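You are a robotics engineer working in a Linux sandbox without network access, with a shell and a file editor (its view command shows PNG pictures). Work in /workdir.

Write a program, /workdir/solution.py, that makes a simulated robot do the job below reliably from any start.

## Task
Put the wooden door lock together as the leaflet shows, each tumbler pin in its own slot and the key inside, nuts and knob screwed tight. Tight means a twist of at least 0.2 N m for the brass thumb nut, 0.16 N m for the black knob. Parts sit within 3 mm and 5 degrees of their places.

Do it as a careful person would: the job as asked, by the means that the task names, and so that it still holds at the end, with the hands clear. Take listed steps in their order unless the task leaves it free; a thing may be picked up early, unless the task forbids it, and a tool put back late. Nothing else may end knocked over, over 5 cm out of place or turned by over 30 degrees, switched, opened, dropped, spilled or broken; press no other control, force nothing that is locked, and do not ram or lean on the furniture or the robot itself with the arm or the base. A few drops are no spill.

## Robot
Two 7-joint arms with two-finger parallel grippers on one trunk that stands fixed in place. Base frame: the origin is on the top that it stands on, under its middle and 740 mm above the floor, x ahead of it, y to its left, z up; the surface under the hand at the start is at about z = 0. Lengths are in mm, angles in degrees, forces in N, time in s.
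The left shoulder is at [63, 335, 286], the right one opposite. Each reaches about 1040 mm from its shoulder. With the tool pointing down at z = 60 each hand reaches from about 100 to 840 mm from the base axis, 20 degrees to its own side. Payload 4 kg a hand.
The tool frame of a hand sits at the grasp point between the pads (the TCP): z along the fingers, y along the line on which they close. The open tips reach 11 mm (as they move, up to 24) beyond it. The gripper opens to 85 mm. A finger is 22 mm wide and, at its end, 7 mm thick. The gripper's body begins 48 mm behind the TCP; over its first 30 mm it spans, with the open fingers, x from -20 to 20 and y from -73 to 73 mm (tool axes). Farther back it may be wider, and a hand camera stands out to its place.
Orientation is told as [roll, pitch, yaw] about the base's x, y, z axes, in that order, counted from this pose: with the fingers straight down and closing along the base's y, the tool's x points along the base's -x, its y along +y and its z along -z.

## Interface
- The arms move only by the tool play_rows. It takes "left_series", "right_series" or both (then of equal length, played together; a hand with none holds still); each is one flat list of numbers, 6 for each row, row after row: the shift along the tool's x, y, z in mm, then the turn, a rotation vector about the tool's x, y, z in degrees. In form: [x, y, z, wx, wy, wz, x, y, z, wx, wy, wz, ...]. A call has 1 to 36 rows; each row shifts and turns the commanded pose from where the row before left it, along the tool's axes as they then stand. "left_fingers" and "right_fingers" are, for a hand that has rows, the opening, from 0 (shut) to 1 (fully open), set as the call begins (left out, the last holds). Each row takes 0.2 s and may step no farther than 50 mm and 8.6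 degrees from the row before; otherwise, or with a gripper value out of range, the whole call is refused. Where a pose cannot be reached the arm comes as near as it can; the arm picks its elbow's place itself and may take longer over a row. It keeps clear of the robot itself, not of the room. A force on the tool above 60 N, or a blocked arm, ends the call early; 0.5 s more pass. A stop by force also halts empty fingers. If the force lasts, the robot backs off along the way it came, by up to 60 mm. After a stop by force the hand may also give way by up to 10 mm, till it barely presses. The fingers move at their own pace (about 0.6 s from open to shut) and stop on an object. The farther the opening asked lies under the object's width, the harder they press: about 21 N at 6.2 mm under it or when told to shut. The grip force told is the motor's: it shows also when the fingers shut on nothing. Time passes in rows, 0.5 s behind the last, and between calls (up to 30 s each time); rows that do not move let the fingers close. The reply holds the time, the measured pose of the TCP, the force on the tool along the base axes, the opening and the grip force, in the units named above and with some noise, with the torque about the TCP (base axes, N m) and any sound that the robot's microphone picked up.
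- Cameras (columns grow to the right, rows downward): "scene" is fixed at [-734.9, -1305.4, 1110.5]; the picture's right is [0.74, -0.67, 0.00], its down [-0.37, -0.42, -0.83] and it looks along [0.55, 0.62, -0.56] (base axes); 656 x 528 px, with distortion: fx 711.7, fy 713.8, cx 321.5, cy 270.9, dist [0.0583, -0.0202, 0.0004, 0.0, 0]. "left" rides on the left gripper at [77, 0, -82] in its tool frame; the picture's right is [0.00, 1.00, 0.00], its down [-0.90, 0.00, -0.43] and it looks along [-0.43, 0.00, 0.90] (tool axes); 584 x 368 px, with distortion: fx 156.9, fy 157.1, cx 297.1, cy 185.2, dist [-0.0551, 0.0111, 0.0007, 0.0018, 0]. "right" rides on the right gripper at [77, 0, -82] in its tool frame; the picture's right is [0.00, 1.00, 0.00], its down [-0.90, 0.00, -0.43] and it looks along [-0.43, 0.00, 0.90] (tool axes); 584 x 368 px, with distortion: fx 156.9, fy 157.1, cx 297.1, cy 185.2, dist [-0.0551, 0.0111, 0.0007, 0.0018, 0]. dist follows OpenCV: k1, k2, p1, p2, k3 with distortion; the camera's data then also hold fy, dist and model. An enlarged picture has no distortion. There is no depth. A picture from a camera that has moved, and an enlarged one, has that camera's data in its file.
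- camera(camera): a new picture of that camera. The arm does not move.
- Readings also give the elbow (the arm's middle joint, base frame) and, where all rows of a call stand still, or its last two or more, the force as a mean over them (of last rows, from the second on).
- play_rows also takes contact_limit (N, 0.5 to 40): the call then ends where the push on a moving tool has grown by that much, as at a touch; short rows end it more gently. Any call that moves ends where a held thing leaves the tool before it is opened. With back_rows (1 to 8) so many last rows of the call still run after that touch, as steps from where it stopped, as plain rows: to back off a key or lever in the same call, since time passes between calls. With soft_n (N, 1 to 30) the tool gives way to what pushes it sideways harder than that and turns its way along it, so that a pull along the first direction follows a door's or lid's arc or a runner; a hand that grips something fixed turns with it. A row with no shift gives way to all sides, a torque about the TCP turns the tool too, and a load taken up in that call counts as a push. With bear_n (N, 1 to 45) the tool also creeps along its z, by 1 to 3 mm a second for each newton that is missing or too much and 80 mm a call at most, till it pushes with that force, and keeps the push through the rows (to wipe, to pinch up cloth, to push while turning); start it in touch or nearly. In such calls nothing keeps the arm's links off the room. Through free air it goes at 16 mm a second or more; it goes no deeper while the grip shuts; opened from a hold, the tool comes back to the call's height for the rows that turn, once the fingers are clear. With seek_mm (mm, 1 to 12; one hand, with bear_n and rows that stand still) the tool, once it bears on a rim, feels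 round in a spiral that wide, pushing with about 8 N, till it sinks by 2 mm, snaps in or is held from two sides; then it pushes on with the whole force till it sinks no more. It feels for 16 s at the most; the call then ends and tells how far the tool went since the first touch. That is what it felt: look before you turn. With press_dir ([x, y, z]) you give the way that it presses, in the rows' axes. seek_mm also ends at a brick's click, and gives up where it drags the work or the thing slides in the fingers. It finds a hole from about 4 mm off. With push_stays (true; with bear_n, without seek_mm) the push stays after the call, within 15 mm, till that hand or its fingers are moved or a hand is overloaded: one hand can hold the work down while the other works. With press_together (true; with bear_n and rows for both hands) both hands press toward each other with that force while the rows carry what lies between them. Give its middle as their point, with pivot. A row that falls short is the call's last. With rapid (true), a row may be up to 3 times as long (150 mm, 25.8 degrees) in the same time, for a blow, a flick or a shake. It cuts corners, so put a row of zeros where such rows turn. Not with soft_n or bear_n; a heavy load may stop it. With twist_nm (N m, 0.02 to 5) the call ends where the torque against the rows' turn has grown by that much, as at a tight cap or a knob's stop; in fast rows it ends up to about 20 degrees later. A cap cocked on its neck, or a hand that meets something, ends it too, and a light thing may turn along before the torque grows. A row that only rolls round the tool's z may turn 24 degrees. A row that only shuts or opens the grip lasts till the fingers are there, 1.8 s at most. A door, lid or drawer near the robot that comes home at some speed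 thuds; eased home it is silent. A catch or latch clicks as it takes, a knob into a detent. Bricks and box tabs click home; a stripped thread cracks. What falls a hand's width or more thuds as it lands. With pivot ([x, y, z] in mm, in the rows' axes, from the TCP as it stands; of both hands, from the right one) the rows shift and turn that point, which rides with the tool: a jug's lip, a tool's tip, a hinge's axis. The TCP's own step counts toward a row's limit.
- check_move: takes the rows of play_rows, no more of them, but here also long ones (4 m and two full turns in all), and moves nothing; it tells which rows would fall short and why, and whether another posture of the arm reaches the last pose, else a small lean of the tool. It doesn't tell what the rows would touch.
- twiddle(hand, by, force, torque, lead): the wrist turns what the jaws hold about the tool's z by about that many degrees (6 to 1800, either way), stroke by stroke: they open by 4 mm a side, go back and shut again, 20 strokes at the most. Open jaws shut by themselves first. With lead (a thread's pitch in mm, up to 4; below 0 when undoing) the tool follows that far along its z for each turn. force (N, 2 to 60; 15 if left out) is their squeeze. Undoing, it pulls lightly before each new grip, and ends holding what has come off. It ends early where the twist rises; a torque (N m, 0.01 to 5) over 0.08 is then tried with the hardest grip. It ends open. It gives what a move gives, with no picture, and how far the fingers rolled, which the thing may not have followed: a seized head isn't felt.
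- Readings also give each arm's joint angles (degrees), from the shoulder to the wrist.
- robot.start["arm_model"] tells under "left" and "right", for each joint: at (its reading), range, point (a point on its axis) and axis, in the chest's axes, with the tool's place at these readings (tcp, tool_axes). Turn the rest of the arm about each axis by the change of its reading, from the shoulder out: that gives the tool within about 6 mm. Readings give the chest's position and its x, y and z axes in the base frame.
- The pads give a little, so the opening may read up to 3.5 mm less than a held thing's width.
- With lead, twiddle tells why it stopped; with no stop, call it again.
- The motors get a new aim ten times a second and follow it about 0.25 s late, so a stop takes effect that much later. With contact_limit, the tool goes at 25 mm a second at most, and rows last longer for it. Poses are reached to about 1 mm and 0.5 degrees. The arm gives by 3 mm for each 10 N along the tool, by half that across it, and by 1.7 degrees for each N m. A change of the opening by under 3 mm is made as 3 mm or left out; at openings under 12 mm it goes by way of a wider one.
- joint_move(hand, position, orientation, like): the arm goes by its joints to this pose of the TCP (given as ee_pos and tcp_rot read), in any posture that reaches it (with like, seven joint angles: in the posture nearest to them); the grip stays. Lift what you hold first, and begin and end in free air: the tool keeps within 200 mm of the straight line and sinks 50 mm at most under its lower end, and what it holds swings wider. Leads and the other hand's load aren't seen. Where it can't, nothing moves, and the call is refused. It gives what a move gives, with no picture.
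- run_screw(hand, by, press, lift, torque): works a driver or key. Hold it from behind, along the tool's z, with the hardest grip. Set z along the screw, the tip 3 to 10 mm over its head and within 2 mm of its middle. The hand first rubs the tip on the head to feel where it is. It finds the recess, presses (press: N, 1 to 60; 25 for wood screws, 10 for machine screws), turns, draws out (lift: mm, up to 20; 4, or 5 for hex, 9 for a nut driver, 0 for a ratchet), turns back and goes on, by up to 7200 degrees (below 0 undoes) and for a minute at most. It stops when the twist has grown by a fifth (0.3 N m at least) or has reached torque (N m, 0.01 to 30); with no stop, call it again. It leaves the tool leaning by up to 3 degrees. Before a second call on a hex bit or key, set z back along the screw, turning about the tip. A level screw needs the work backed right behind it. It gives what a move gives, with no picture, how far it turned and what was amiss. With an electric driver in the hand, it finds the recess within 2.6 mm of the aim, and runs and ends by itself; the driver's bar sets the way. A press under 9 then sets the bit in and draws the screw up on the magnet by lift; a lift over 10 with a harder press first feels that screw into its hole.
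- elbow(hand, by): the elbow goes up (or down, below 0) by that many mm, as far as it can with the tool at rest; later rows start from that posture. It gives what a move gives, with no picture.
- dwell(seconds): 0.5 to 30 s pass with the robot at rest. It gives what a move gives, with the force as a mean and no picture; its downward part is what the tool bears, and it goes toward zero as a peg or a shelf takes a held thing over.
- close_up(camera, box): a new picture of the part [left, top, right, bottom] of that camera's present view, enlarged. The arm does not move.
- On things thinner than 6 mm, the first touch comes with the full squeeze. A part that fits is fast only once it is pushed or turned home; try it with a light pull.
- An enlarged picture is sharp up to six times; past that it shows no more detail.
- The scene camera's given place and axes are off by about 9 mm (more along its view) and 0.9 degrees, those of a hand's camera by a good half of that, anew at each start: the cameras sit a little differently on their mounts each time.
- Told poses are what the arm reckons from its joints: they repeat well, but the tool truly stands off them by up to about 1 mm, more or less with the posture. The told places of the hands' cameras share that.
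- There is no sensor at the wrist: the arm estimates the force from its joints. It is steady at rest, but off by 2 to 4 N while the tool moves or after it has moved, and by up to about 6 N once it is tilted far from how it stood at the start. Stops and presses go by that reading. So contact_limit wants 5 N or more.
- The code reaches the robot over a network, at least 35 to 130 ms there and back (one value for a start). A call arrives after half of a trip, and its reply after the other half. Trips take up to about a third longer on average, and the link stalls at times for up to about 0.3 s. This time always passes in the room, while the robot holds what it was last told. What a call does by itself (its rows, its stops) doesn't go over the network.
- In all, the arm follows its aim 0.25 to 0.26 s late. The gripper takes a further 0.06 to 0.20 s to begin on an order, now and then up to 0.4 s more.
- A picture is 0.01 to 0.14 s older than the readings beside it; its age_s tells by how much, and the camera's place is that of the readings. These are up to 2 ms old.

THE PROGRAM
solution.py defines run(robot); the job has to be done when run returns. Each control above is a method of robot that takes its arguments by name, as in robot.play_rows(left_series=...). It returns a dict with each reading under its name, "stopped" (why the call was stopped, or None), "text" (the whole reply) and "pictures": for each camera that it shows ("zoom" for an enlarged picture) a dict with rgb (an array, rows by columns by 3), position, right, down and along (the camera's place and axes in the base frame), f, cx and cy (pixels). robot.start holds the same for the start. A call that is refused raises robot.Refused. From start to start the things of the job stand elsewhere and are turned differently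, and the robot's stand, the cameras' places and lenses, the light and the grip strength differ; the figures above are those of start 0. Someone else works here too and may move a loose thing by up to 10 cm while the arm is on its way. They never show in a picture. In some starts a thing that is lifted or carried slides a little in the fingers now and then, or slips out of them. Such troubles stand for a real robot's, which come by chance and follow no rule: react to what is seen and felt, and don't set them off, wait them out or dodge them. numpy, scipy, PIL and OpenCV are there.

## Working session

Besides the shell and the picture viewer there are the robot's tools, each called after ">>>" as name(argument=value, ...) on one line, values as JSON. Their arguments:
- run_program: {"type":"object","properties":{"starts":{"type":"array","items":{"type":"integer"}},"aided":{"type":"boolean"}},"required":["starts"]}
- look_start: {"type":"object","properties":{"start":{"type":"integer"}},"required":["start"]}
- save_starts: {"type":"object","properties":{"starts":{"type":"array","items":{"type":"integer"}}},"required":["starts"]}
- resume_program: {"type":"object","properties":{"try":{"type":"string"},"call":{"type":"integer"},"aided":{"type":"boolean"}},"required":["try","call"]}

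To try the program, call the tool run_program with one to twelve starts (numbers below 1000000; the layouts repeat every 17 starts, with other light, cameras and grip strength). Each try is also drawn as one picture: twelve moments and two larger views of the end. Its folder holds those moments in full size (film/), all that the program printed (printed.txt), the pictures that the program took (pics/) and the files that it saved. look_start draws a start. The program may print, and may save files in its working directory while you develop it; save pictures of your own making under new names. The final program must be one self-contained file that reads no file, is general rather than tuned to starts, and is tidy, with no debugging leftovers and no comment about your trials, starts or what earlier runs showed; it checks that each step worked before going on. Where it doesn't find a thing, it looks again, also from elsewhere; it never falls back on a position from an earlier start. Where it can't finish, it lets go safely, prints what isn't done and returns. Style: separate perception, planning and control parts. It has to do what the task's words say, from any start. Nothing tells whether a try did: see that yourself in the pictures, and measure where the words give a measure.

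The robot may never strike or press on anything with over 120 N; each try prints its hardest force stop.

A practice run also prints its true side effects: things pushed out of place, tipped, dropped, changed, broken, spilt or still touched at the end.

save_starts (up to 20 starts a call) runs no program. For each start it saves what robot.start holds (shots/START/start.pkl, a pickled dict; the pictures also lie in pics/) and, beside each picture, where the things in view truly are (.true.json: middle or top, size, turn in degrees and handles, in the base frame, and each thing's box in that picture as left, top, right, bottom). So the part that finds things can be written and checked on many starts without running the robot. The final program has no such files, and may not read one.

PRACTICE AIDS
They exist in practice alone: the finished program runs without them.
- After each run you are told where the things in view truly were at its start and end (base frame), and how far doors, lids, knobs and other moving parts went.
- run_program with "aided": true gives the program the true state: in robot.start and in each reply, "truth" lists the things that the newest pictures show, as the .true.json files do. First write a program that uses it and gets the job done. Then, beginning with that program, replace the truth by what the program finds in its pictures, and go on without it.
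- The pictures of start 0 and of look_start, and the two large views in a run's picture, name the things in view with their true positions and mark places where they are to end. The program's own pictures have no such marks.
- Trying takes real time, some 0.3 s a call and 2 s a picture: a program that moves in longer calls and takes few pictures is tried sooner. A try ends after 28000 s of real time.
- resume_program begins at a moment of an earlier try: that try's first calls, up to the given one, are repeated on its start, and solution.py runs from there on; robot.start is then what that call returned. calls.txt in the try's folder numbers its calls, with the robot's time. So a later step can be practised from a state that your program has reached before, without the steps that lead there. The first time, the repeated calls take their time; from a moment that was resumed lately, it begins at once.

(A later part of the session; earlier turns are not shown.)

```bash
cd /workdir; cat src/a_models.py
```

```text
"""Assemble the wooden door lock: bar, four pins, key, front board, four nuts, knob.

The file has five parts: geometry and models, perception, planning, control, and the job.
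Lengths are in mm and angles in degrees. Poses are 4 x 4 matrices in the base frame.
The lock's own frame lies on the bench amid its four studs, with x towards the knob and
y towards the heads of the pins.
"""
import contextlib
import functools
import itertools
from collections import Counter, namedtuple
from dataclasses import dataclass

import cv2
import numpy as np
from scipy.linalg import eigh
from scipy.optimize import least_squares
from scipy.spatial import Delaunay
from scipy.spatial.transform import Rotation

# ======================================================================================
# Geometry and models
# ======================================================================================

X, Y, Z = np.eye(3)
inv = np.linalg.inv
norm = np.linalg.norm


def shift(x=0.0, y=0.0, z=0.0):
    pose = np.eye(4)
    pose[:3, 3] = x, y, z
    return pose


def spin(axis, angle):
    pose = np.eye(4)
    pose[:3, :3] = cv2.Rodrigues(np.radians(angle) * np.asarray(axis, float))[0]
    return pose


def from_twist(twist):
    """The pose with this shift and this rotation vector."""
    return shift(*twist[:3]) @ spin(twist[3:], 1.0)


def to_twist(pose):
    return np.r_[pose[:3, 3], Rotation.from_matrix(pose[:3, :3]).as_rotvec(degrees=True)]


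def place_of(pose):
    return pose[:3, 3]


def heading(pose):
    return np.degrees(np.arctan2(pose[1, 0], pose[0, 0]))


def levelled(pose):
    """The pose laid flat on the bench."""
    return shift(*pose[:2, 3]) @ spin(Z, heading(pose))


def lifted(pose, height):
    return shift(0, 0, height) @ pose


def lean(pose):
    """The angle between a pose's z axis and the vertical line."""
    return np.degrees(np.arccos(min(1.0, abs(pose[2, 2]))))


def alike(a, b, mm, degrees):
    """Whether two poses are within so much of each other."""
    twist = to_twist(inv(a) @ b)
    return norm(twist[:3]) <= mm and norm(twist[3:]) <= degrees


def carry(pose, points):
    return np.asarray(points) @ pose[:3, :3].T + pose[:3, 3]


def wrap(angle):
    return (angle + 180.0) % 360.0 - 180.0


def grid(*axes):
    return np.stack(np.meshgrid(*axes, indexing="ij"), -1).reshape(-1, len(axes))


def spaced(low, high, step):
    return np.linspace(low, high, max(2, int(np.ceil((high - low) / step)) + 1))


class Shape:
    """A rigid body of boxes (x0, x1, y0, y1, z0, z1), upright drums (x, y, radius, z0, z1)
    and the rims of holes (x, y, radius, z)."""

    def __init__(self, boxes=(), drums=(), holes=(), step=3.0):
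        self.boxes = np.array(boxes, float).reshape(-1, 3, 2)
        self.drums = np.array(drums, float).reshape(-1, 5)
        self.holes = np.array(holes, float).reshape(-1, 4)
        self.step = step
        around = [[(x - r, x + r), (y - r, y + r), (z0, z1)] for x, y, r, z0, z1 in self.drums]
        self.blocks = np.concatenate([self.boxes, np.reshape(around, (-1, 3, 2))])
        self.low, self.high = self.blocks[:, :, 0].min(0), self.blocks[:, :, 1].max(0)
        self.middle = (self.low + self.high) / 2
        self.radius = norm(self.high - self.middle)
        self.corners = grid(*zip(self.low, self.high))

    def distance(self, points):
        """How far each point is outside the body; below zero within it."""
        best = np.full(len(points), np.inf)
        if len(self.boxes):
            out = np.maximum(self.boxes[:, :, 0] - points[:, None], points[:, None] - self.boxes[:, :, 1])
            best = (norm(np.maximum(out, 0), axis=2) + np.minimum(out.max(2), 0)).min(1)
        for x, y, r, z0, z1 in self.drums:
            side = np.hypot(points[:, 0] - x, points[:, 1] - y) - r
            end = np.maximum(z0 - points[:, 2], points[:, 2] - z1)
            out = np.hypot(np.maximum(side, 0), np.maximum(end, 0)) + np.minimum(np.maximum(side, end), 0)
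            best = np.minimum(best, out)
        return best

    def hides(self, eye, points):
        """Which of the points the body hides from the eye."""
        def cuts(low, high):
            a, b = (low + 0.3 - eye) / ray, (high - 0.3 - eye) / ray
            enter, leave = np.minimum(a, b).max(1), np.maximum(a, b).min(1)
            return (enter < leave) & (enter < 1) & (leave > 0)

        ray = points - eye
        ray[np.abs(ray) < 1e-9] = 1e-9
        near = cuts(self.low - 0.3, self.high + 0.3)
        ray, hidden = ray[near], np.zeros(near.sum(), bool)
        for box in self.boxes:
            hidden |= cuts(*box.T)
        for x, y, r, z0, z1 in self.drums:
            off = eye[:2] - (x, y)
            square, mixed = (ray[:, :2] ** 2).sum(1), ray[:, :2] @ off
            root = np.sqrt(np.maximum(mixed ** 2 - square * (off @ off - (r - 0.25) ** 2), 0))
            a, b = (z0 + 0.1 - eye[2]) / ray[:, 2], (z1 - 0.1 - eye[2]) / ray[:, 2]
            enter = np.maximum((-mixed - root) / square, np.minimum(a, b))
            leave = np.minimum((-mixed + root) / square, np.maximum(a, b))
            hidden |= (enter < leave) & (enter < 1) & (leave > 0)
        near[near] = hidden
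        return near

    def creases(self):
        """Points on the body's sharp edges and the edges' directions there."""
        points, directions = [], []
        for box, axis in itertools.product(self.boxes, range(3)):
            a, b = np.delete(np.eye(3), axis, 0)
            values = list(box)
            values[axis] = spaced(box[axis, 0] + 1.5, box[axis, 1] - 1.5, self.step)
            line = grid(*values)
            filled = sum(self.distance(line + 0.5 * (i * a + j * b)) < 0 for i in (1, -1) for j in (1, -1))
            points.append(line[filled % 2 == 1])
            directions.append(np.tile(np.eye(3)[axis], (len(points[-1]), 1)))
        rims = [(x, y, r, z) for x, y, r, *ends in self.drums for z in ends
                if not any(wider > r and z in faces for _, _, wider, *faces in self.drums)] + list(self.holes)
        for x, y, r, z in rims:
            angle = np.linspace(0, 2 * np.pi, max(12, int(2 * np.pi * r / self.step)), endpoint=False)
            cos, sin = np.cos(angle), np.sin(angle)
            points.append(np.c_[x + r * cos, y + r * sin, z + 0 * cos])
            directions.append(np.c_[-sin, cos, 0 * cos])
        return np.concatenate(points), np.concatenate(directions)

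    def edges_from(self, eye):
        """The creases and the drums' outlines that an eye at this place sees."""
        points, directions = self.creases
        for x, y, r, z0, z1 in self.drums[self.drums[:, 4] - self.drums[:, 3] > 6]:
            off = eye[:2] - (x, y)
            half = np.arccos(min(1.0, r / max(norm(off), 1e-6)))
            for angle in np.arctan2(off[1], off[0]) + np.array([half, -half]):
                line = grid([x + r * np.cos(angle)], [y + r * np.sin(angle)], spaced(z0 + 1.5, z1 - 1.5, self.step))
                points, directions = np.r_[points, line], np.r_[directions, np.tile(Z, (len(line), 1))]
        seen = ~self.hides(eye, points)
        return points[seen], directions[seen]

    def skin(self):
        """Points spread over the body's surface."""
        points = [grid(*(spaced(a, b, np.clip(np.ptp(block, axis=1).min(), 5, 16)) for a, b in block))
                  for block in self.boxes]
        points += [grid([0], [0], [z0, (z0 + z1) / 2, z1]) + (x + r * np.cos(angle), y + r * np.sin(angle), 0)
                   for x, y, r, z0, z1 in self.drums for angle in np.arange(12) * np.pi / 6]
        points = np.concatenate(points)
        return points[self.distance(points) > -0.1]

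    def core(self):
        """Points well within the body."""
        points = grid(*(spaced(a + 2.5, b - 2.5, max(3, (b - a) / 12)) for a, b in zip(self.low, self.high)))
        return points[self.distance(points) < -2]


STUDS = [(88.2 * i, 59.15 * j) for i, j in ((-1, 1), (1, -1), (1, 1), (-1, -1))]
LOCK = Shape(
    boxes=[(-150, 150, -95, 95, 0, 15), (-105, 105, -75, 75, 15, 23.2),
           (-72.2, 72.2, -75, -45.7, 23.2, 31.3), (-72.2, 72.2, 62.75, 75, 23.2, 49),
           (72.2, 105, -75, -45.7, 23.2, 49), (-105, -72.2, -75, -45.7, 23.2, 49),
           (72.2, 105, -14.3, 75, 23.2, 49), (-105, -72.2, 40.3, 75, 23.2, 49),
           (-105, -72.2, -14.3, -7.2, 23.2, 49), (-105, -72.2, -7.2, 40.3, 23.2, 35.5)]
    + [(max(x - 7.33, -72.2) if x > -60 else -72.2, x + 7.33 if x < 60 else 72.2, -14.3, 62.75, 23.2, 31.3)
       for x in range(-60, 61, 30)],
    drums=[(x, y, 2.9, 49, 72.5) for x, y in STUDS],
    holes=[(135.7 * i, 80.3 * j, 3.9, 15) for i in (1, -1) for j in (1, -1)], step=4.0)
BAR_STUD = (130.0, 0.0)
BAR = Shape(
    boxes=[(-150, 150, -15, 5, 0, 23.4), (-150, -68.6, 5, 15, 0, 23.4), (38.6, 150, 5, 15, 0, 23.4)]
    + [(x - 6.4, x + 6.4, 5, 15, 0, 23.4) for x in (-45, -15, 15)],
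    drums=[(*BAR_STUD, 2.5, 23.4, 35.3)], step=4.0)
HEADS = {"red": 14, "cream": 26, "black": 8, "yellow": 20}
PINS = {colour: Shape(boxes=[(-7, 7, -38, y, 0, 11.8), (-7, 7, y, 38, 0, 24)], step=2.5)
        for colour, y in HEADS.items()}
KEY = Shape(
    boxes=[(-119.5, -74.8, -25.9, 8, 0, 11.2), (-74.8, 119.5, -17.7, 0, 0, 11.2)]
    + [(30 * i - 2.0, 30 * i + 9.6, 0, y, 0, 11.2) for i, y in enumerate(HEADS.values())])
BOARD = Shape(boxes=[(-105, 105, -75, 75, 0, 12), (-50, 50, -13, 13, 12, 29)],
              holes=[(x, y, 4.25, 12) for x, y in STUDS], step=4.0)
NUT = Shape(drums=[(0, 0, 8, 0, 5), (0, 0, 12.75, 5, 14)], holes=[(0, 0, 3.15, 0), (0, 0, 3.15, 14)], step=2.0)
KNOB = Shape(drums=[(0, 0, 9.9, 0, 16.3), (0, 0, 14, 16.3, 28), (0, 0, 10, 28, 32)], holes=[(0, 0, 2.7, 0)], step=2.0)

# A grip on an upright part: where the fingers go, the headings of their closing line, the width
# there, and the height of their tips.
Grip = namedtuple("Grip", "x y yaws width floor")
# A grip for a part that lies any way up: its closing line, its width, and points of the faces it takes.
Pinch = namedtuple("Pinch", "axis width face")
# A kind of part. `turns` leave it looking the same, and `rests` are the ways it can lie, upright first.
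# Its tint is how it differs from the bench in log brightness, red over green and green over blue:
# the usual values and how far they stray.
Kind = namedtuple("Kind", "name shape grips turns tint rests pinches")
# A part's place in the lock's frame, the height at which its underside enters, its thread if it has
# one, and its step in the leaflet.
Seat = namedtuple("Seat", "kind pose rim thread step")
Thread = namedtuple("Thread", "pitch twist")

ROUND = tuple(range(0, 360, 15))
UPRIGHT = np.eye(4)


def rests_of(shape, *rolls):
    """The poses of a shape on the bench: upright, and rolled over in these ways."""
    return [UPRIGHT] + [shift(*-carry(roll, shape.core).mean(0)[:2], -carry(roll, shape.skin)[:, 2].min()) @ roll
                        for roll in rolls]


def flat_kind(name, shape, grips, turns, tint):
    return Kind(name, shape, grips, turns, tint, [UPRIGHT], [])


def pin_kind(colour, tint):
    shape, head = PINS[colour], HEADS[colour]
    grips = [Grip(0, min(32, head / 2 + 19), (90, 270), 14, 16), Grip(0, -15, (90, 270), 14, 2.5),
             Grip(0, 0, (0, 180), 76, 2.5)]
    on_head = spin(Y, 180) @ spin(X, -np.degrees(np.arctan2(12.2, 38 + head)))
    across, along, up = spaced(-6, 6, 2), spaced(-14, -4, 2), spaced(1, 11, 2)
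    pinches = [Pinch(Y, 76, grid(across, [0], up)), Pinch(X, 14, grid([0], along, up)),
               Pinch(Z, 11.8, grid(across, along, [5.9]))]
    return Kind(f"{colour} pin", shape, grips, (0,), tint, rests_of(shape, spin(Y, 90), spin(Y, -90), on_head), pinches)


def round_kind(name, shape, floor, tint):
    *_, radius, low, high = shape.drums[shape.drums[:, 2].argmax()]
    return Kind(name, shape, [Grip(0, 0, (0,), 2 * radius, floor)], ROUND, tint,
                rests_of(shape, spin(Y, 90), spin(Y, 180)), [Pinch(Y, 2 * radius, grid([0], [0], spaced(low, high, 0.5)))])


KINDS = {kind.name: kind for kind in (
    flat_kind("front board", BOARD, [Grip(0, 0, (0,), 26, 14.5)], (0, 180), ((0.33, 0.21, 0.17), (0.35, 0.1, 0.12))),
    flat_kind("bar", BAR, [Grip(x, 0, (0, 180), 30, 11.5) for x in (15, -15)], (0,),
              ((-0.06, 0.19, 0.01), (0.35, 0.12, 0.16))),
    flat_kind("key", KEY, [Grip(-102, -9, (0, 180), 34, 2.5), Grip(-22, -8.85, (0, 180), 17.7, 2.5)], (0,),
              ((0.64, 0.03, 0.15), (0.45, 0.12, 0.14))),
    pin_kind("yellow", ((0.6, 0.07, 0.6), (0.45, 0.17, 0.33))),
    pin_kind("red", ((-0.18, 0.54, 0.0), (0.5, 0.26, 0.2))),
    pin_kind("cream", ((0.75, -0.05, 0.04), (0.45, 0.14, 0.16))),
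    pin_kind("black", ((-0.25, -0.04, -0.13), (0.55, 0.1, 0.14))),
    round_kind("nut", NUT, 2.5, ((0.5, 0.0, 0.55), (0.8, 0.24, 0.6))),
    round_kind("knob", KNOB, 14.0, ((-0.2, -0.04, -0.13), (0.5, 0.1, 0.15))))}
SEATS = [Seat(KINDS["bar"], shift(15, -30, 23.2), 49, None, 2),
         *(Seat(KINDS[f"{colour} pin"], shift(30 * i - 45, 14.6, 23.2), 47, None, 3) for i, colour in enumerate(HEADS)),
         Seat(KINDS["key"], shift(-49, 12.3, 35.5), 49, None, 4),
         Seat(KINDS["front board"], shift(0, 0, 49), 72.5, None, 5),
         *(Seat(KINDS["nut"], shift(x, y, 61), 72.5, Thread(1.0, 0.26), 6) for x, y in STUDS),
         Seat(KINDS["knob"], shift(145, -30, 46.6), 58.5, Thread(1.0, 0.22), 7)]
LEDGES = (15.0, 32.0, 47.0, 61.0)

SHEET = Shape(boxes=[(-210, 210, 2, 297, -1.5, 0)], step=6.0)
LEAFLET = Shape(boxes=[(-212, 212, 0, 299, -150, 1)])
LEAFLET_LEAN = spin(X, 62)
LEAFLET_DEPTH = 205.0
TRUNK = [(Shape(boxes=[(-112, 78, -33, 33, 85, 120)],
                drums=[(15, 0, 48, 0, 90), (60, 330, 50, 0, 335), (60, -330, 50, 0, 335)]), np.eye(4)),
         (Shape(drums=[(0, 0, 22, 0, 900)]), shift(10, 0, 110) @ spin(Y, -15.5))]
CAMERA_CASE = Shape(boxes=[(45, 103, -25, 25, -125, -74)])


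def finger_reach(opening):
    """How far the fingertips stand beyond the tool's point at this opening."""
    return float(np.interp(opening, (14, 30, 45, 60, 85), (24.0, 23.6, 21.9, 18.9, 11.1)))


class Part:
    """One part of the kit, with its pose if that is known and its seat if it is in one."""

    def __init__(self, kind):
        self.kind = kind
        self.pose = self.seat = None


@functools.lru_cache(maxsize=None)
def hand_shape(opening):
    """Fingers, knuckles, body and camera of a hand, in the tool's frame."""
    gap, tip = opening / 2, finger_reach(opening)
    finger = [(11, gap, gap + 7.2, tip - 38, tip), (11, gap, gap + 12, tip - 38, tip - 6),
              (11, gap, gap + 13.8, tip - 38, tip - 10), (14, gap + 2, gap + 22, tip - 50, tip - 33),
              (18, min(gap, 24), gap / 2 + 44, -56, tip - 46), (20, 8, gap / 3 + 60, -85, -52)]
    boxes = [(-half, half, *sorted((side * y0, side * y1)), z0, z1)
             for half, y0, y1, z0, z1 in finger for side in (1, -1)]
    boxes += [(-30, 30, -42, 42, -90, -56), (-55, 45, -45, 45, -175, -80), (45, 88, -46, 46, -178, -148)]
    return Shape(boxes=boxes, step=2.0)


@functools.lru_cache(maxsize=None)
def hand_outline(opening):
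    """The hand with a margin round it, within which its own edges could be taken for a part's."""
    boxes = hand_shape(opening).boxes.copy()
    inner = np.abs(boxes[:, 1]).argmin(1)
    for box, side in zip(boxes[:10], inner):
        box[1, side] = np.sign(box[1].sum()) * min(abs(box[1, side]), opening / 2)
    return Shape(boxes=boxes + (-1.6, 1.6))
```

```bash
cd /workdir; cat src/b_perception.py
```

```text
# ======================================================================================
# Perception
# ======================================================================================

Sighting = namedtuple("Sighting", "pose support")
RESTING = (30, 30, 0.7, 0.3, 0.3, 30)
UNMOVED = (0.7, 1, 0.3, 0.3, 0.3, 0.5)
SLID = (3, 1, 1.5, 0.4, 4, 0.6)
FIXED = (2, 2, 0.7, 0.15, 0.15, 0.4)
THREADED = (0.7, 0.7, 3, 0.2, 0.2, 0.2)
UNBOUND = (30, 30, 30, 10, 10, 30)
CLEAR, SURE, LIKELY, FAINT = 0.76, 0.6, 0.45, 0.2


class Lens:
    """A pinhole camera's inner data, with OpenCV's distortion where it is told."""

    def __init__(self, data):
        self.focal = np.array([data["f"], data.get("fy", data["f"])], float)
        self.centre = np.array([data["cx"], data["cy"]], float)
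        self.dist = data.get("dist")
        self.size = np.array(data["rgb"].shape[1::-1])

    def project(self, local):
        flat = local[..., :2] / np.maximum(local[..., 2:], 1.0)
        if self.dist is not None:
            k1, k2, p1, p2, k3 = self.dist
            x, y = flat[..., 0], flat[..., 1]
            r2 = x * x + y * y
            bulge = 1 + r2 * (k1 + r2 * (k2 + r2 * k3))
            flat = np.stack([x * bulge + 2 * p1 * x * y + p2 * (r2 + 2 * x * x),
                             y * bulge + p1 * (r2 + 2 * y * y) + 2 * p2 * x * y], -1)
        return self.centre + self.focal * flat


def told_eye(data):
    """The camera's pose as a picture's data tell it."""
    eye = shift(*data["position"])
    eye[:3, :3] = Rotation.from_matrix(np.array([data["right"], data["down"], data["along"]]).T).as_matrix()
    return eye


class Camera:
    """A hand's camera: its full view's lens and its place on the tool, as told and as measured."""

    def __init__(self, data, tool):
        self.lens = Lens(data)
        self.told_mount = inv(tool) @ told_eye(data)
        self.mount = self.told_mount

    def box_around(self, tool, points):
        """The part of the full view that holds the points, with the view's own proportions."""
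        pixels = self.lens.project(carry(inv(tool @ self.mount), points))
        low, high = (np.clip(edge, 0, self.lens.size) for edge in (pixels.min(0), pixels.max(0)))
        size = self.lens.size * np.clip(((high - low + 6) / self.lens.size).max(), 1 / 6, 1)
        corner = np.clip((low + high - size) / 2, 0, self.lens.size - size)
        return [int(round(v)) for v in (*corner, *(corner + size))]


class View:
    """What a hand's camera has in sight with the tool at a pose and the fingers so far open."""

    def __init__(self, camera, tool, opening):
        self.camera, self.lens, self.tool, self.hand = camera, camera.lens, tool, hand_outline(round(opening))
        self.opening = opening  #DBG

    @property
    def eye(self):
        return self.tool @ self.camera.mount

    def project(self, points):
        return self.lens.project(carry(inv(self.eye), points))

    def scale(self, point):
        """Pixels to the millimetre at this point."""
        return self.lens.focal[0] / max(carry(inv(self.eye), point)[2], 30.0)

    def shows(self, points, covers=()):
        """Which points lie in the frame, hidden neither by the hand nor by the (shape, pose) covers."""
        local = carry(inv(self.eye), points)
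        pixels = self.lens.project(local)
        shown = (local[:, 2] > 20) & (pixels > 3).all(1) & (pixels < self.lens.size - 4).all(1)
        for shape, pose in ((self.hand, self.tool), *covers):
            back = inv(pose)
            shown[shown] = ~shape.hides(carry(back, place_of(self.eye)), carry(back, points[shown]))
        return shown


class Picture(View):
    """A picture of such a view. Its own data give the tool's turn more finely than the readings do."""

    def __init__(self, data, camera, tool_place, opening):
        super().__init__(camera, told_eye(data) @ inv(camera.told_mount), opening)
        self.tool[:3, 3] = tool_place
        self.lens, self.rgb = Lens(data), data["rgb"]
        self.tone = cv2.GaussianBlur(16 * np.sqrt(self.rgb.astype(np.float32) + 10), (0, 0), 0.7)


def sample(image, pixels, how=cv2.INTER_LINEAR):
    """An image's values at a table of pixel positions."""
    pixels = pixels.astype(np.float32)
    return cv2.remap(image, pixels[..., 0], pixels[..., 1], how, borderMode=cv2.BORDER_REPLICATE)


def match_edges(shape, pose, picture, reach, covers, frame):
    """Seek each visible edge of a shape within `reach` to either side of where it should be.

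    For each edge point this gives how far off an edge was found (mm), how strong that is, how that
    offset changes with a twist of the shape in `frame`, and the size of a pixel there."""
    points, directions = shape.edges_from(carry(inv(pose), place_of(picture.eye)))
    points, directions = carry(pose, points), directions @ pose[:3, :3].T
    shown = picture.shows(points, covers)
    for cover, cover_pose in covers:
        shown[shown] = cover.distance(carry(inv(cover_pose), points[shown])) > 1.5
    points, directions = points[shown], directions[shown]
    pixels = picture.project(points)
    slopes = np.stack([picture.project(points + 0.1 * axis) - pixels for axis in (X, Y, Z)], 2) / 0.1
    along = np.einsum("nij,nj->ni", slopes, directions)
    clear = norm(along, axis=1) > 0.3 * norm(slopes, axis=(1, 2)) / np.sqrt(2)
    if clear.sum() < 4:
        return np.zeros((0, 9))
    points, pixels, slopes, along = points[clear], pixels[clear], slopes[clear], along[clear]
    along /= norm(along, axis=1, keepdims=True)
    across = along[:, ::-1] * (1, -1)
    pull = np.einsum("ni,nij->nj", across, slopes)
    scale = norm(pull, axis=1)
    limit = np.maximum(reach * scale, 1.6)
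    steps = np.arange(-np.ceil(limit.max()) - 1.5, np.ceil(limit.max()) + 1.6, 0.5)
    line = pixels[:, None] + steps[:, None] * across[:, None]
    profile = sum(sample(picture.tone, line + k * along[:, None], cv2.INTER_CUBIC) for k in (-1.5, 0, 1.5)) / 3
    rise = norm(profile[:, 2:] - profile[:, :-2], axis=2)
    before, here, after, steps = rise[:, :-2], rise[:, 1:-1], rise[:, 2:], steps[2:-2]
    peak = (here >= before) & (here > after) & (np.abs(steps) <= limit[:, None])
    merit = peak * np.minimum(here, 25) * np.exp(-(steps / limit[:, None]) ** 2)
    best = np.arange(len(points)), merit.argmax(1)
    bend = np.minimum(before[best] - 2 * here[best] + after[best], -1e-6)
    offset = steps[best[1]] + 0.25 * np.clip((before[best] - after[best]) / bend, -1, 1)
    pull = pull / scale[:, None] @ frame[:3, :3]
    turn = np.radians(np.cross(carry(inv(frame), points), pull))
    return np.c_[offset / scale, here[best] * peak[best], 1 / scale, pull, turn]


def fit(shape, guess, pictures, spread, reaches=(3, 2, 1, 0.6), covers=(), frame=None):
    """Move a shape from a guessed pose till its edges lie on those of the pictures.

    `spread` tells how far the guess may be off along and about the axes of `frame`. The support
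    is the share of the shape's visible edges that the pictures then show."""
    frame = guess if frame is None else frame
    prior, twist, pose = np.diag(1 / np.square(spread, dtype=float)), np.zeros(6), guess
    for reach in (*reaches, reaches[-1]):
        found = np.concatenate([match_edges(shape, pose, p, reach, covers, frame) for p in pictures])
        if len(found) < 12:
            return Sighting(guess, 0.0)
        offset, strength, pixel, slopes = found[:, 0], found[:, 1], found[:, 2], found[:, 3:]
        noise = np.maximum(0.15, 0.4 * pixel)
        trust = np.clip((strength - 1.5) / 8, 0, 1) / (2 * noise) ** 2
        step = np.zeros(6)
        for width in (0.6, 0.4, 0.25, 0.25):
            weight = trust / (1 + ((offset - slopes @ step) / np.maximum(noise, width * reach)) ** 2) ** 2
            normal = slopes.T * weight
            step = np.linalg.solve(normal @ slopes + prior, normal @ offset - prior @ twist)
        twist += step
        pose = frame @ from_twist(twist) @ inv(frame) @ guess
        close = np.abs(offset - slopes @ step) < np.maximum(0.45, 0.8 * pixel)
    return Sighting(pose, support_of(close * np.clip((strength - 1.5) / 3, 0, 1), slopes[:, :3]))


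def support_of(shown, normals):
    """How well edges bear a pose out: from the share that is shown, over all and in the weakest direction."""
    share, slack = shown.mean(), 3 * np.eye(3)
    weakest = eigh(normals.T * shown @ normals + share * slack, normals.T @ normals + slack, eigvals_only=True)[0]
    return float(np.sqrt(share * max(weakest, 0)))


def best_of(sightings):
    return max(filter(None, sightings), key=lambda sighting: sighting.support, default=Sighting(None, 0.0))


def distinct(sightings, mm, degrees):
    """Of sightings in order of support, those that are worth a closer look and don't repeat a better one."""
    kept = []
    for seen in sightings:
        if seen.support > FAINT and not any(alike(seen.pose, other.pose, mm, degrees) for other in kept):
            kept.append(seen)
    return kept


def colour_of(tone):
    """Log brightness, red over green and green over blue."""
    red, green, blue = np.moveaxis(2 * np.log(np.maximum(tone, 1.0)), -1, 0)
    return np.stack([green, red - green, green - blue], -1)


def tint_misfit(colour, tint):
    """How far a colour, counted from the bench's, is from a tint; 1 is the rim of what is usual."""
    return np.abs((colour - tint[0]) / tint[1]).max(-1)


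class PlanView:
    """Pictures redrawn from straight above on a grid, for any height of the things in them."""

    def __init__(self, pictures, frame, low, high, cell, covers=()):
        self.frame, self.low, self.cell, self.covers = frame, np.asarray(low, float), cell, list(covers)
        axes = [np.arange(a, b, cell) for a, b in zip(low, high)]
        self.size = tuple(len(axis) for axis in axes)
        self.places = carry(frame, grid(*axes, [0.0]))
        self.layers, self.bench = {}, {}
        for picture in pictures:
            bare = self.places[::7][picture.shows(self.places[::7], covers)]
            if len(bare) > 20:
                self.bench[picture] = np.median(colour_of(sample(picture.tone, picture.project(bare)[None, :30000])[0]), 0)

    def layer(self, height):
        """The edges, as complex numbers with twice their normal's angle, and the colours at a height."""
        if height not in self.layers:
            points = self.places + height * Z
            edges, colours = np.zeros(self.size, np.complex64), np.zeros((*self.size, 3), np.float32)
            total = np.full(self.size, 1e-9, np.float32)
            for picture, bench in self.bench.items():
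                shown = cv2.erode(picture.shows(points, self.covers).reshape(self.size).astype(np.uint8), np.ones((3, 3)))
                if not shown.any():
                    continue
                blur = 0.4 * self.cell * picture.scale(points[shown.ravel() > 0].mean(0))
                tone = sample(cv2.GaussianBlur(picture.tone, (0, 0), blur), picture.project(points).reshape(*self.size, 2))
                dx, dy = (cv2.Scharr(tone, -1, j, 1 - j) / 32 for j in (0, 1))
                edge = ((dx + 1j * dy) ** 2).sum(2) / ((dx * dx + dy * dy).sum(2) + 60)
                ray = points - place_of(picture.eye)
                weight = shown * (np.abs(ray[:, 2]) / norm(ray, axis=1)).reshape(self.size) ** 8
                edges, total = edges + weight * edge, total + weight
                colours = colours + weight[..., None] * (colour_of(tone) - bench)
            self.layers[height] = ((edges / total).astype(np.complex64), colours / total[..., None], total > 2e-9)
        return self.layers[height]

    def search(self, shape, rest, count, allowed, turns=360):
        """The likeliest poses of a shape that lies as in `rest`, but turned, and shifted to an allowed cell."""
        up = rest[2, :3]
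        points, directions = shape.edges_from(1e5 * up)
        top = (np.abs(directions @ up) < 0.8) & (shape.distance(points + 3 * up) > 0.2)
        keep = np.flatnonzero(top)[::max(1, top.sum() // 70)]
        points, directions = carry(rest, points[keep]), directions[keep] @ rest[:3, :3].T
        heights, level = np.unique(np.round(points[:, 2] / 3) * 3, return_inverse=True)
        spots = (points[:, 0] + 1j * points[:, 1]) / self.cell
        normals = -np.exp(2j * np.arctan2(directions[:, 1], directions[:, 0]))
        pad = int(np.abs(spots).max()) + 2
        stack = np.pad([self.layer(height)[0] for height in heights], ((0, 0), (pad, pad), (pad, pad)))
        rows, columns = np.nonzero(allowed)
        starts = (rows + pad) * stack.shape[2] + columns + pad
        yaws = np.arange(0, max(turns, 1), 360 / np.ceil(4 * np.abs(spots).max() if turns else 1))
        scores = np.zeros((len(yaws), len(starts)), np.float32)
        for score, turn in zip(scores, np.exp(1j * np.radians(yaws))):
            at = np.round(spots * turn)
            offsets = ((level * stack.shape[1] + at.real) * stack.shape[2] + at.imag).astype(int)
            for offset, normal in zip(offsets, np.conj(normals * turn ** 2).astype(np.complex64)):
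                score += (stack.ravel()[starts + offset] * normal).real
        poses = []
        while len(poses) < count and scores.size and scores.max() > 0.05 * len(spots):
            yaw, cell = np.unravel_index(scores.argmax(), scores.shape)
            place = self.low + self.cell * np.array([rows[cell], columns[cell]])
            poses.append(self.frame @ shift(*place) @ spin(Z, yaws[yaw]) @ rest)
            near = np.hypot(rows - rows[cell], columns - columns[cell]) * self.cell < max(10, shape.radius / 8)
            scores[np.ix_(np.abs(wrap(yaws - yaws[yaw])) < 20, near)] = 0
        return poses


def tint_match(kind, pose, picture, bench):
    """1 if a part at this pose has its kind's colour in the picture, down to 0 if it has not."""
    pixels = picture.project(carry(pose, kind.shape.core))
    colour = np.median(colour_of(sample(picture.tone, pixels[None])[0]), 0) - bench
    return float(np.clip(1.8 - tint_misfit(colour, kind.tint), 0, 1))


def judge(kind, guess, plan, covers):
    """A part fitted to the nearest pictures of a plan; a wrong colour lessens its support."""
    core = carry(guess, kind.shape.core)
    shares = {picture: picture.shows(core, covers).mean() for picture in plan.bench}
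    pictures = [picture for picture, share in shares.items() if share > max(0.3, 0.7 * max(shares.values()))]
    pictures = sorted(pictures, key=lambda picture: -picture.scale(place_of(guess)))[:3]
    if not pictures:
        return None
    spread = RESTING if on_bench(kind, guess) else UNBOUND
    sightings = [fit(kind.shape, guess, [picture], spread, (4, 2, 1, 0.6), covers, shift(*core.mean(0)))
                 for picture in pictures]
    support = np.mean(sorted(sighting.support for sighting in sightings)[-2:])
    match = max(tint_match(kind, seen.pose, picture, plan.bench[picture]) for seen, picture in zip(sightings, pictures))
    return Sighting(best_of(sightings).pose, support * match)


def find_parts(kind, plan, others, rests, count):
    """Sightings of a kind of part that lies as one of the rests, clear of the other things, the best first."""
    found = []
    for rest in rests:
        core, bottom = carry(rest, kind.shape.core), carry(rest, kind.shape.skin)[:, 2].min()
        heights = core[np.hypot(*core[:, :2].T) < 9][:, 2]
        _, colours, shown = plan.layer(np.round((heights.max() + 2.5) / 3) * 3)
        allowed = cv2.dilate((shown & (tint_misfit(colours, kind.tint) < 1.3)).astype(np.uint8), np.ones((3, 3))) > 0
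        places = plan.places[allowed.ravel()]
        gaps = np.array([shape.distance(carry(inv(pose), places + heights.mean() * Z)) for shape, pose in others])
        bearing = [carry(pose, shape.corners)[:, 2].max() > bottom - 5 for shape, pose in others]
        allowed[allowed] = (gaps.min(0) > 3) & ((bottom < 1) | (gaps[bearing].min(0, initial=np.inf) < 25))
        turns = 360 if lean(rest) > 45 else 0 if kind.turns == ROUND else 360 / len(kind.turns)
        for guess in plan.search(kind.shape, rest, count, allowed, turns):
            seen = judge(kind, guess, plan, plan.covers + others)
            if seen and is_borne(kind, seen.pose, others, 7.0):
                found.append(Sighting(seen.pose, seen.support * (1.0 if bottom < 1 else 0.8)))
    return sorted(found, key=lambda sighting: -sighting.support)


def is_borne(kind, pose, things, slack=3.5):
    """Whether a part at this pose touches the bench or one of the things, and isn't sunk into them."""
    points = carry(pose, kind.shape.skin)
    return abs(min(points[:, 2].min(), *(shape.distance(carry(inv(at), points)).min() for shape, at in things))) < slack


def on_bench(kind, pose):
    """Whether a part at this pose lies on the bench in one of its ways to rest."""
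    return any(frame[2, 2] > 0.998 and abs(frame[2, 3]) < 2.5 for frame in pose @ inv(kind.rests))


def settled(kind, pose):
    """The pose, made exact if the part lies on the bench in one of its ways to rest."""
    if kind.turns == ROUND and lean(pose) > 25:
        pose = pose @ spin(Z, np.degrees(np.arctan2(-pose[2, 1], -pose[2, 0])))
    if not on_bench(kind, pose):
        return pose
    rest = max(kind.rests, key=lambda rest: rest[2, :3] @ pose[2, :3])
    return levelled(pose @ inv(rest)) @ rest


def sight_loose(kind, guess, picture, covers):
    """A part near a guessed pose: lying on the bench, or else perched aslant on something."""
    middle = shift(*carry(guess, kind.shape.core).mean(0))
    best = fit(kind.shape, guess, [picture], RESTING, (6, 3, 1.5, 0.7), covers, middle)
    swing = min(22.0, 900 / kind.shape.radius / 2)
    for roll, pitch in grid((0, -swing, swing), (0, -swing, swing)):
        if best.support > (CLEAR if on_bench(kind, best.pose) else 0.9):
            break
        start = middle @ spin((roll, pitch, 0), 1.0) @ inv(middle) @ guess
        seen = fit(kind.shape, start, [picture], UNBOUND, (8, 5, 3, 1.5, 0.7), covers, middle)
        if seen.support > best.support + (0.12 if on_bench(kind, best.pose) else 0) and is_borne(kind, seen.pose, covers):
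            best = seen
    return best


def in_seat(error):
    """Whether a part that is this far from its seat counts as being in it."""
    return alike(UPRIGHT, error, 2.6, 3.5)


def on_stud(seat, pose, lock):
    """Whether a part at this pose is on the thread of this seat."""
    error = seat_error(seat.kind, pose, lock @ seat.pose)
    depth = seat.rim - seat.pose[2, 3]
    return bool(seat.thread) and error[2, 3] < depth - 2 and alike(UPRIGHT, lifted(error, -error[2, 3]), 2.6, 8)


def seat_error(kind, pose, goal):
    """A part's pose in its seat's frame, with the turn taken out that leaves it looking the same."""
    error = inv(goal) @ pose
    turns = [-heading(error)] if kind.turns == ROUND else kind.turns
    return max((error @ spin(Z, turn) for turn in turns), key=np.trace)


def surroundings(shape, pose, margin=12.0):
    """The corners of a box round a part."""
    return carry(pose, grid(*zip(shape.low - margin, shape.high + margin)))


def sight_seated(seat, goal, picture, covers):
    """A part in its seat, whose pose is `goal`, or on its way down the thread."""
    best = fit(seat.kind.shape, goal, [picture], FIXED, (3, 2, 1, 0.6), covers)
    for height in (0, 3, 6) if seat.thread else ():
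        seen = fit(seat.kind.shape, lifted(goal, height), [picture], THREADED, (3, 2, 1, 0.6), covers)
        best = seen if height == 0 or seen.support > best.support + 0.05 else best
    return best


def sight_held(kind, guess, pictures, covers):
    """A part between the fingers, where it may have slid or swung from the guessed pose."""
    pads = pictures[0].tool @ shift(0, 0, 18)
    best = fit(kind.shape, guess, pictures, UNMOVED, (1.5, 0.8, 0.5), covers, pads)
    for x, z, swing in grid((0, -4, 4), (0, 4), (0, -6, 6)):
        if best.support > 0.93 or (best.support > 0.8 and (x or z or swing)):
            break
        start = pads @ shift(x, 0, z) @ spin(Y, swing) @ inv(pads) @ guess
        slid = fit(kind.shape, start, pictures, SLID, (3, 1.5, 0.8, 0.5), covers, pads)
        best = slid if slid.support > best.support + 0.06 else best
    return best


def find_lock(pictures):
    """The best sighting of the lock's base within the arms' reach."""
    plan = PlanView(pictures, np.eye(4), (100, -700), (900, 700), 5.0)
    guesses = plan.search(LOCK, np.eye(4), 5, plan.layer(30.0)[2])
    guesses += [guess @ spin(Z, 180) for guess in guesses[:2]]
    return best_of(fit(LOCK, guess, pictures, (30, 30, 6, 0.5, 0.5, 30), (8, 5, 3, 2)) for guess in guesses)


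def find_leaflet(pictures, lock):
    """The pose of the leaflet's face: a pale sheet that stands behind the lock. None if there is none."""
    rim = [(x, 0, 0, 1) for x in spaced(-200, 200, 25)]
    rim += [(210 * side, y, -side, 0) for side in (1, -1) for y in spaced(10, 160, 15)]
    rim = np.array(rim, float)
    pairs = np.stack([np.c_[rim[:, :2] + way * 7 * rim[:, 2:], np.zeros(len(rim))] for way in (1, -1)])
    places = grid(np.arange(-400, 401, 8.0), np.arange(130, 420, 6.0), [0.0]) @ lock[:3, :3].T
    best, best_score = None, 0.2 * len(rim)
    for yaw in range(-14, 15, 2):
        face = lock @ spin(Z, yaw) @ LEAFLET_LEAN
        score = np.zeros(len(places))
        for picture in pictures:
            pixels = picture.project(places[:, None] + carry(face, pairs.reshape(-1, 3)))
            inside, outside = np.split(sample(picture.tone.min(2), pixels), 2, axis=1)
            framed = np.logical_and(*np.split(((pixels > 0) & (pixels < picture.lens.size)).all(2), 2, axis=1))
            score += (framed * np.clip((inside - outside) / 40, -1, 1)).sum(1) / len(pictures)
        if score.max() > best_score:
            best, best_score = shift(*places[score.argmax()]) @ face, score.max()
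    return best


def sight_leaflet(guess, pictures):
    """The leaflet's face more exactly, near a guessed pose."""
    seen = fit(SHEET, guess, pictures, (30, 30, 2, 1, 0.3, 10), (14, 8, 4, 2, 1), frame=guess @ inv(LEAFLET_LEAN))
    return levelled(seen.pose) @ LEAFLET_LEAN if seen.support > LIKELY else guess


def solve_mount(camera, views):
    """The camera's place on the tool and the lock's pose that best explain (picture, lock as seen) pairs."""
    marks = grid([-130, 0, 130], [-80, 0, 80], [15, 50])
    seen = [carry(inv(picture.eye) @ lock, marks) for picture, lock in views]
    first = views[0][1]
    level = shift(*first[:2, 3]) @ spin(Z, heading(first))
    spread = np.array([6, 6, 6, 0.7, 0.7, 0.7, 30, 30, 0.2, 0.03, 0.03, 10])

    def unpack(values):
        return camera.told_mount @ from_twist(values[:6]), level @ from_twist(values[6:])

    def misfits(values):
        mount, lock = unpack(values)
        local = [carry(inv(picture.tool @ mount) @ lock, marks) for picture, _ in views]
        return np.array([a[:, :2] - b[:, :2] * a[:, 2:] / b[:, 2:] for a, b in zip(local, seen)])

    return unpack(least_squares(lambda v: np.r_[misfits(v).ravel(), v / spread], np.zeros(12), x_scale=spread).x)
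```

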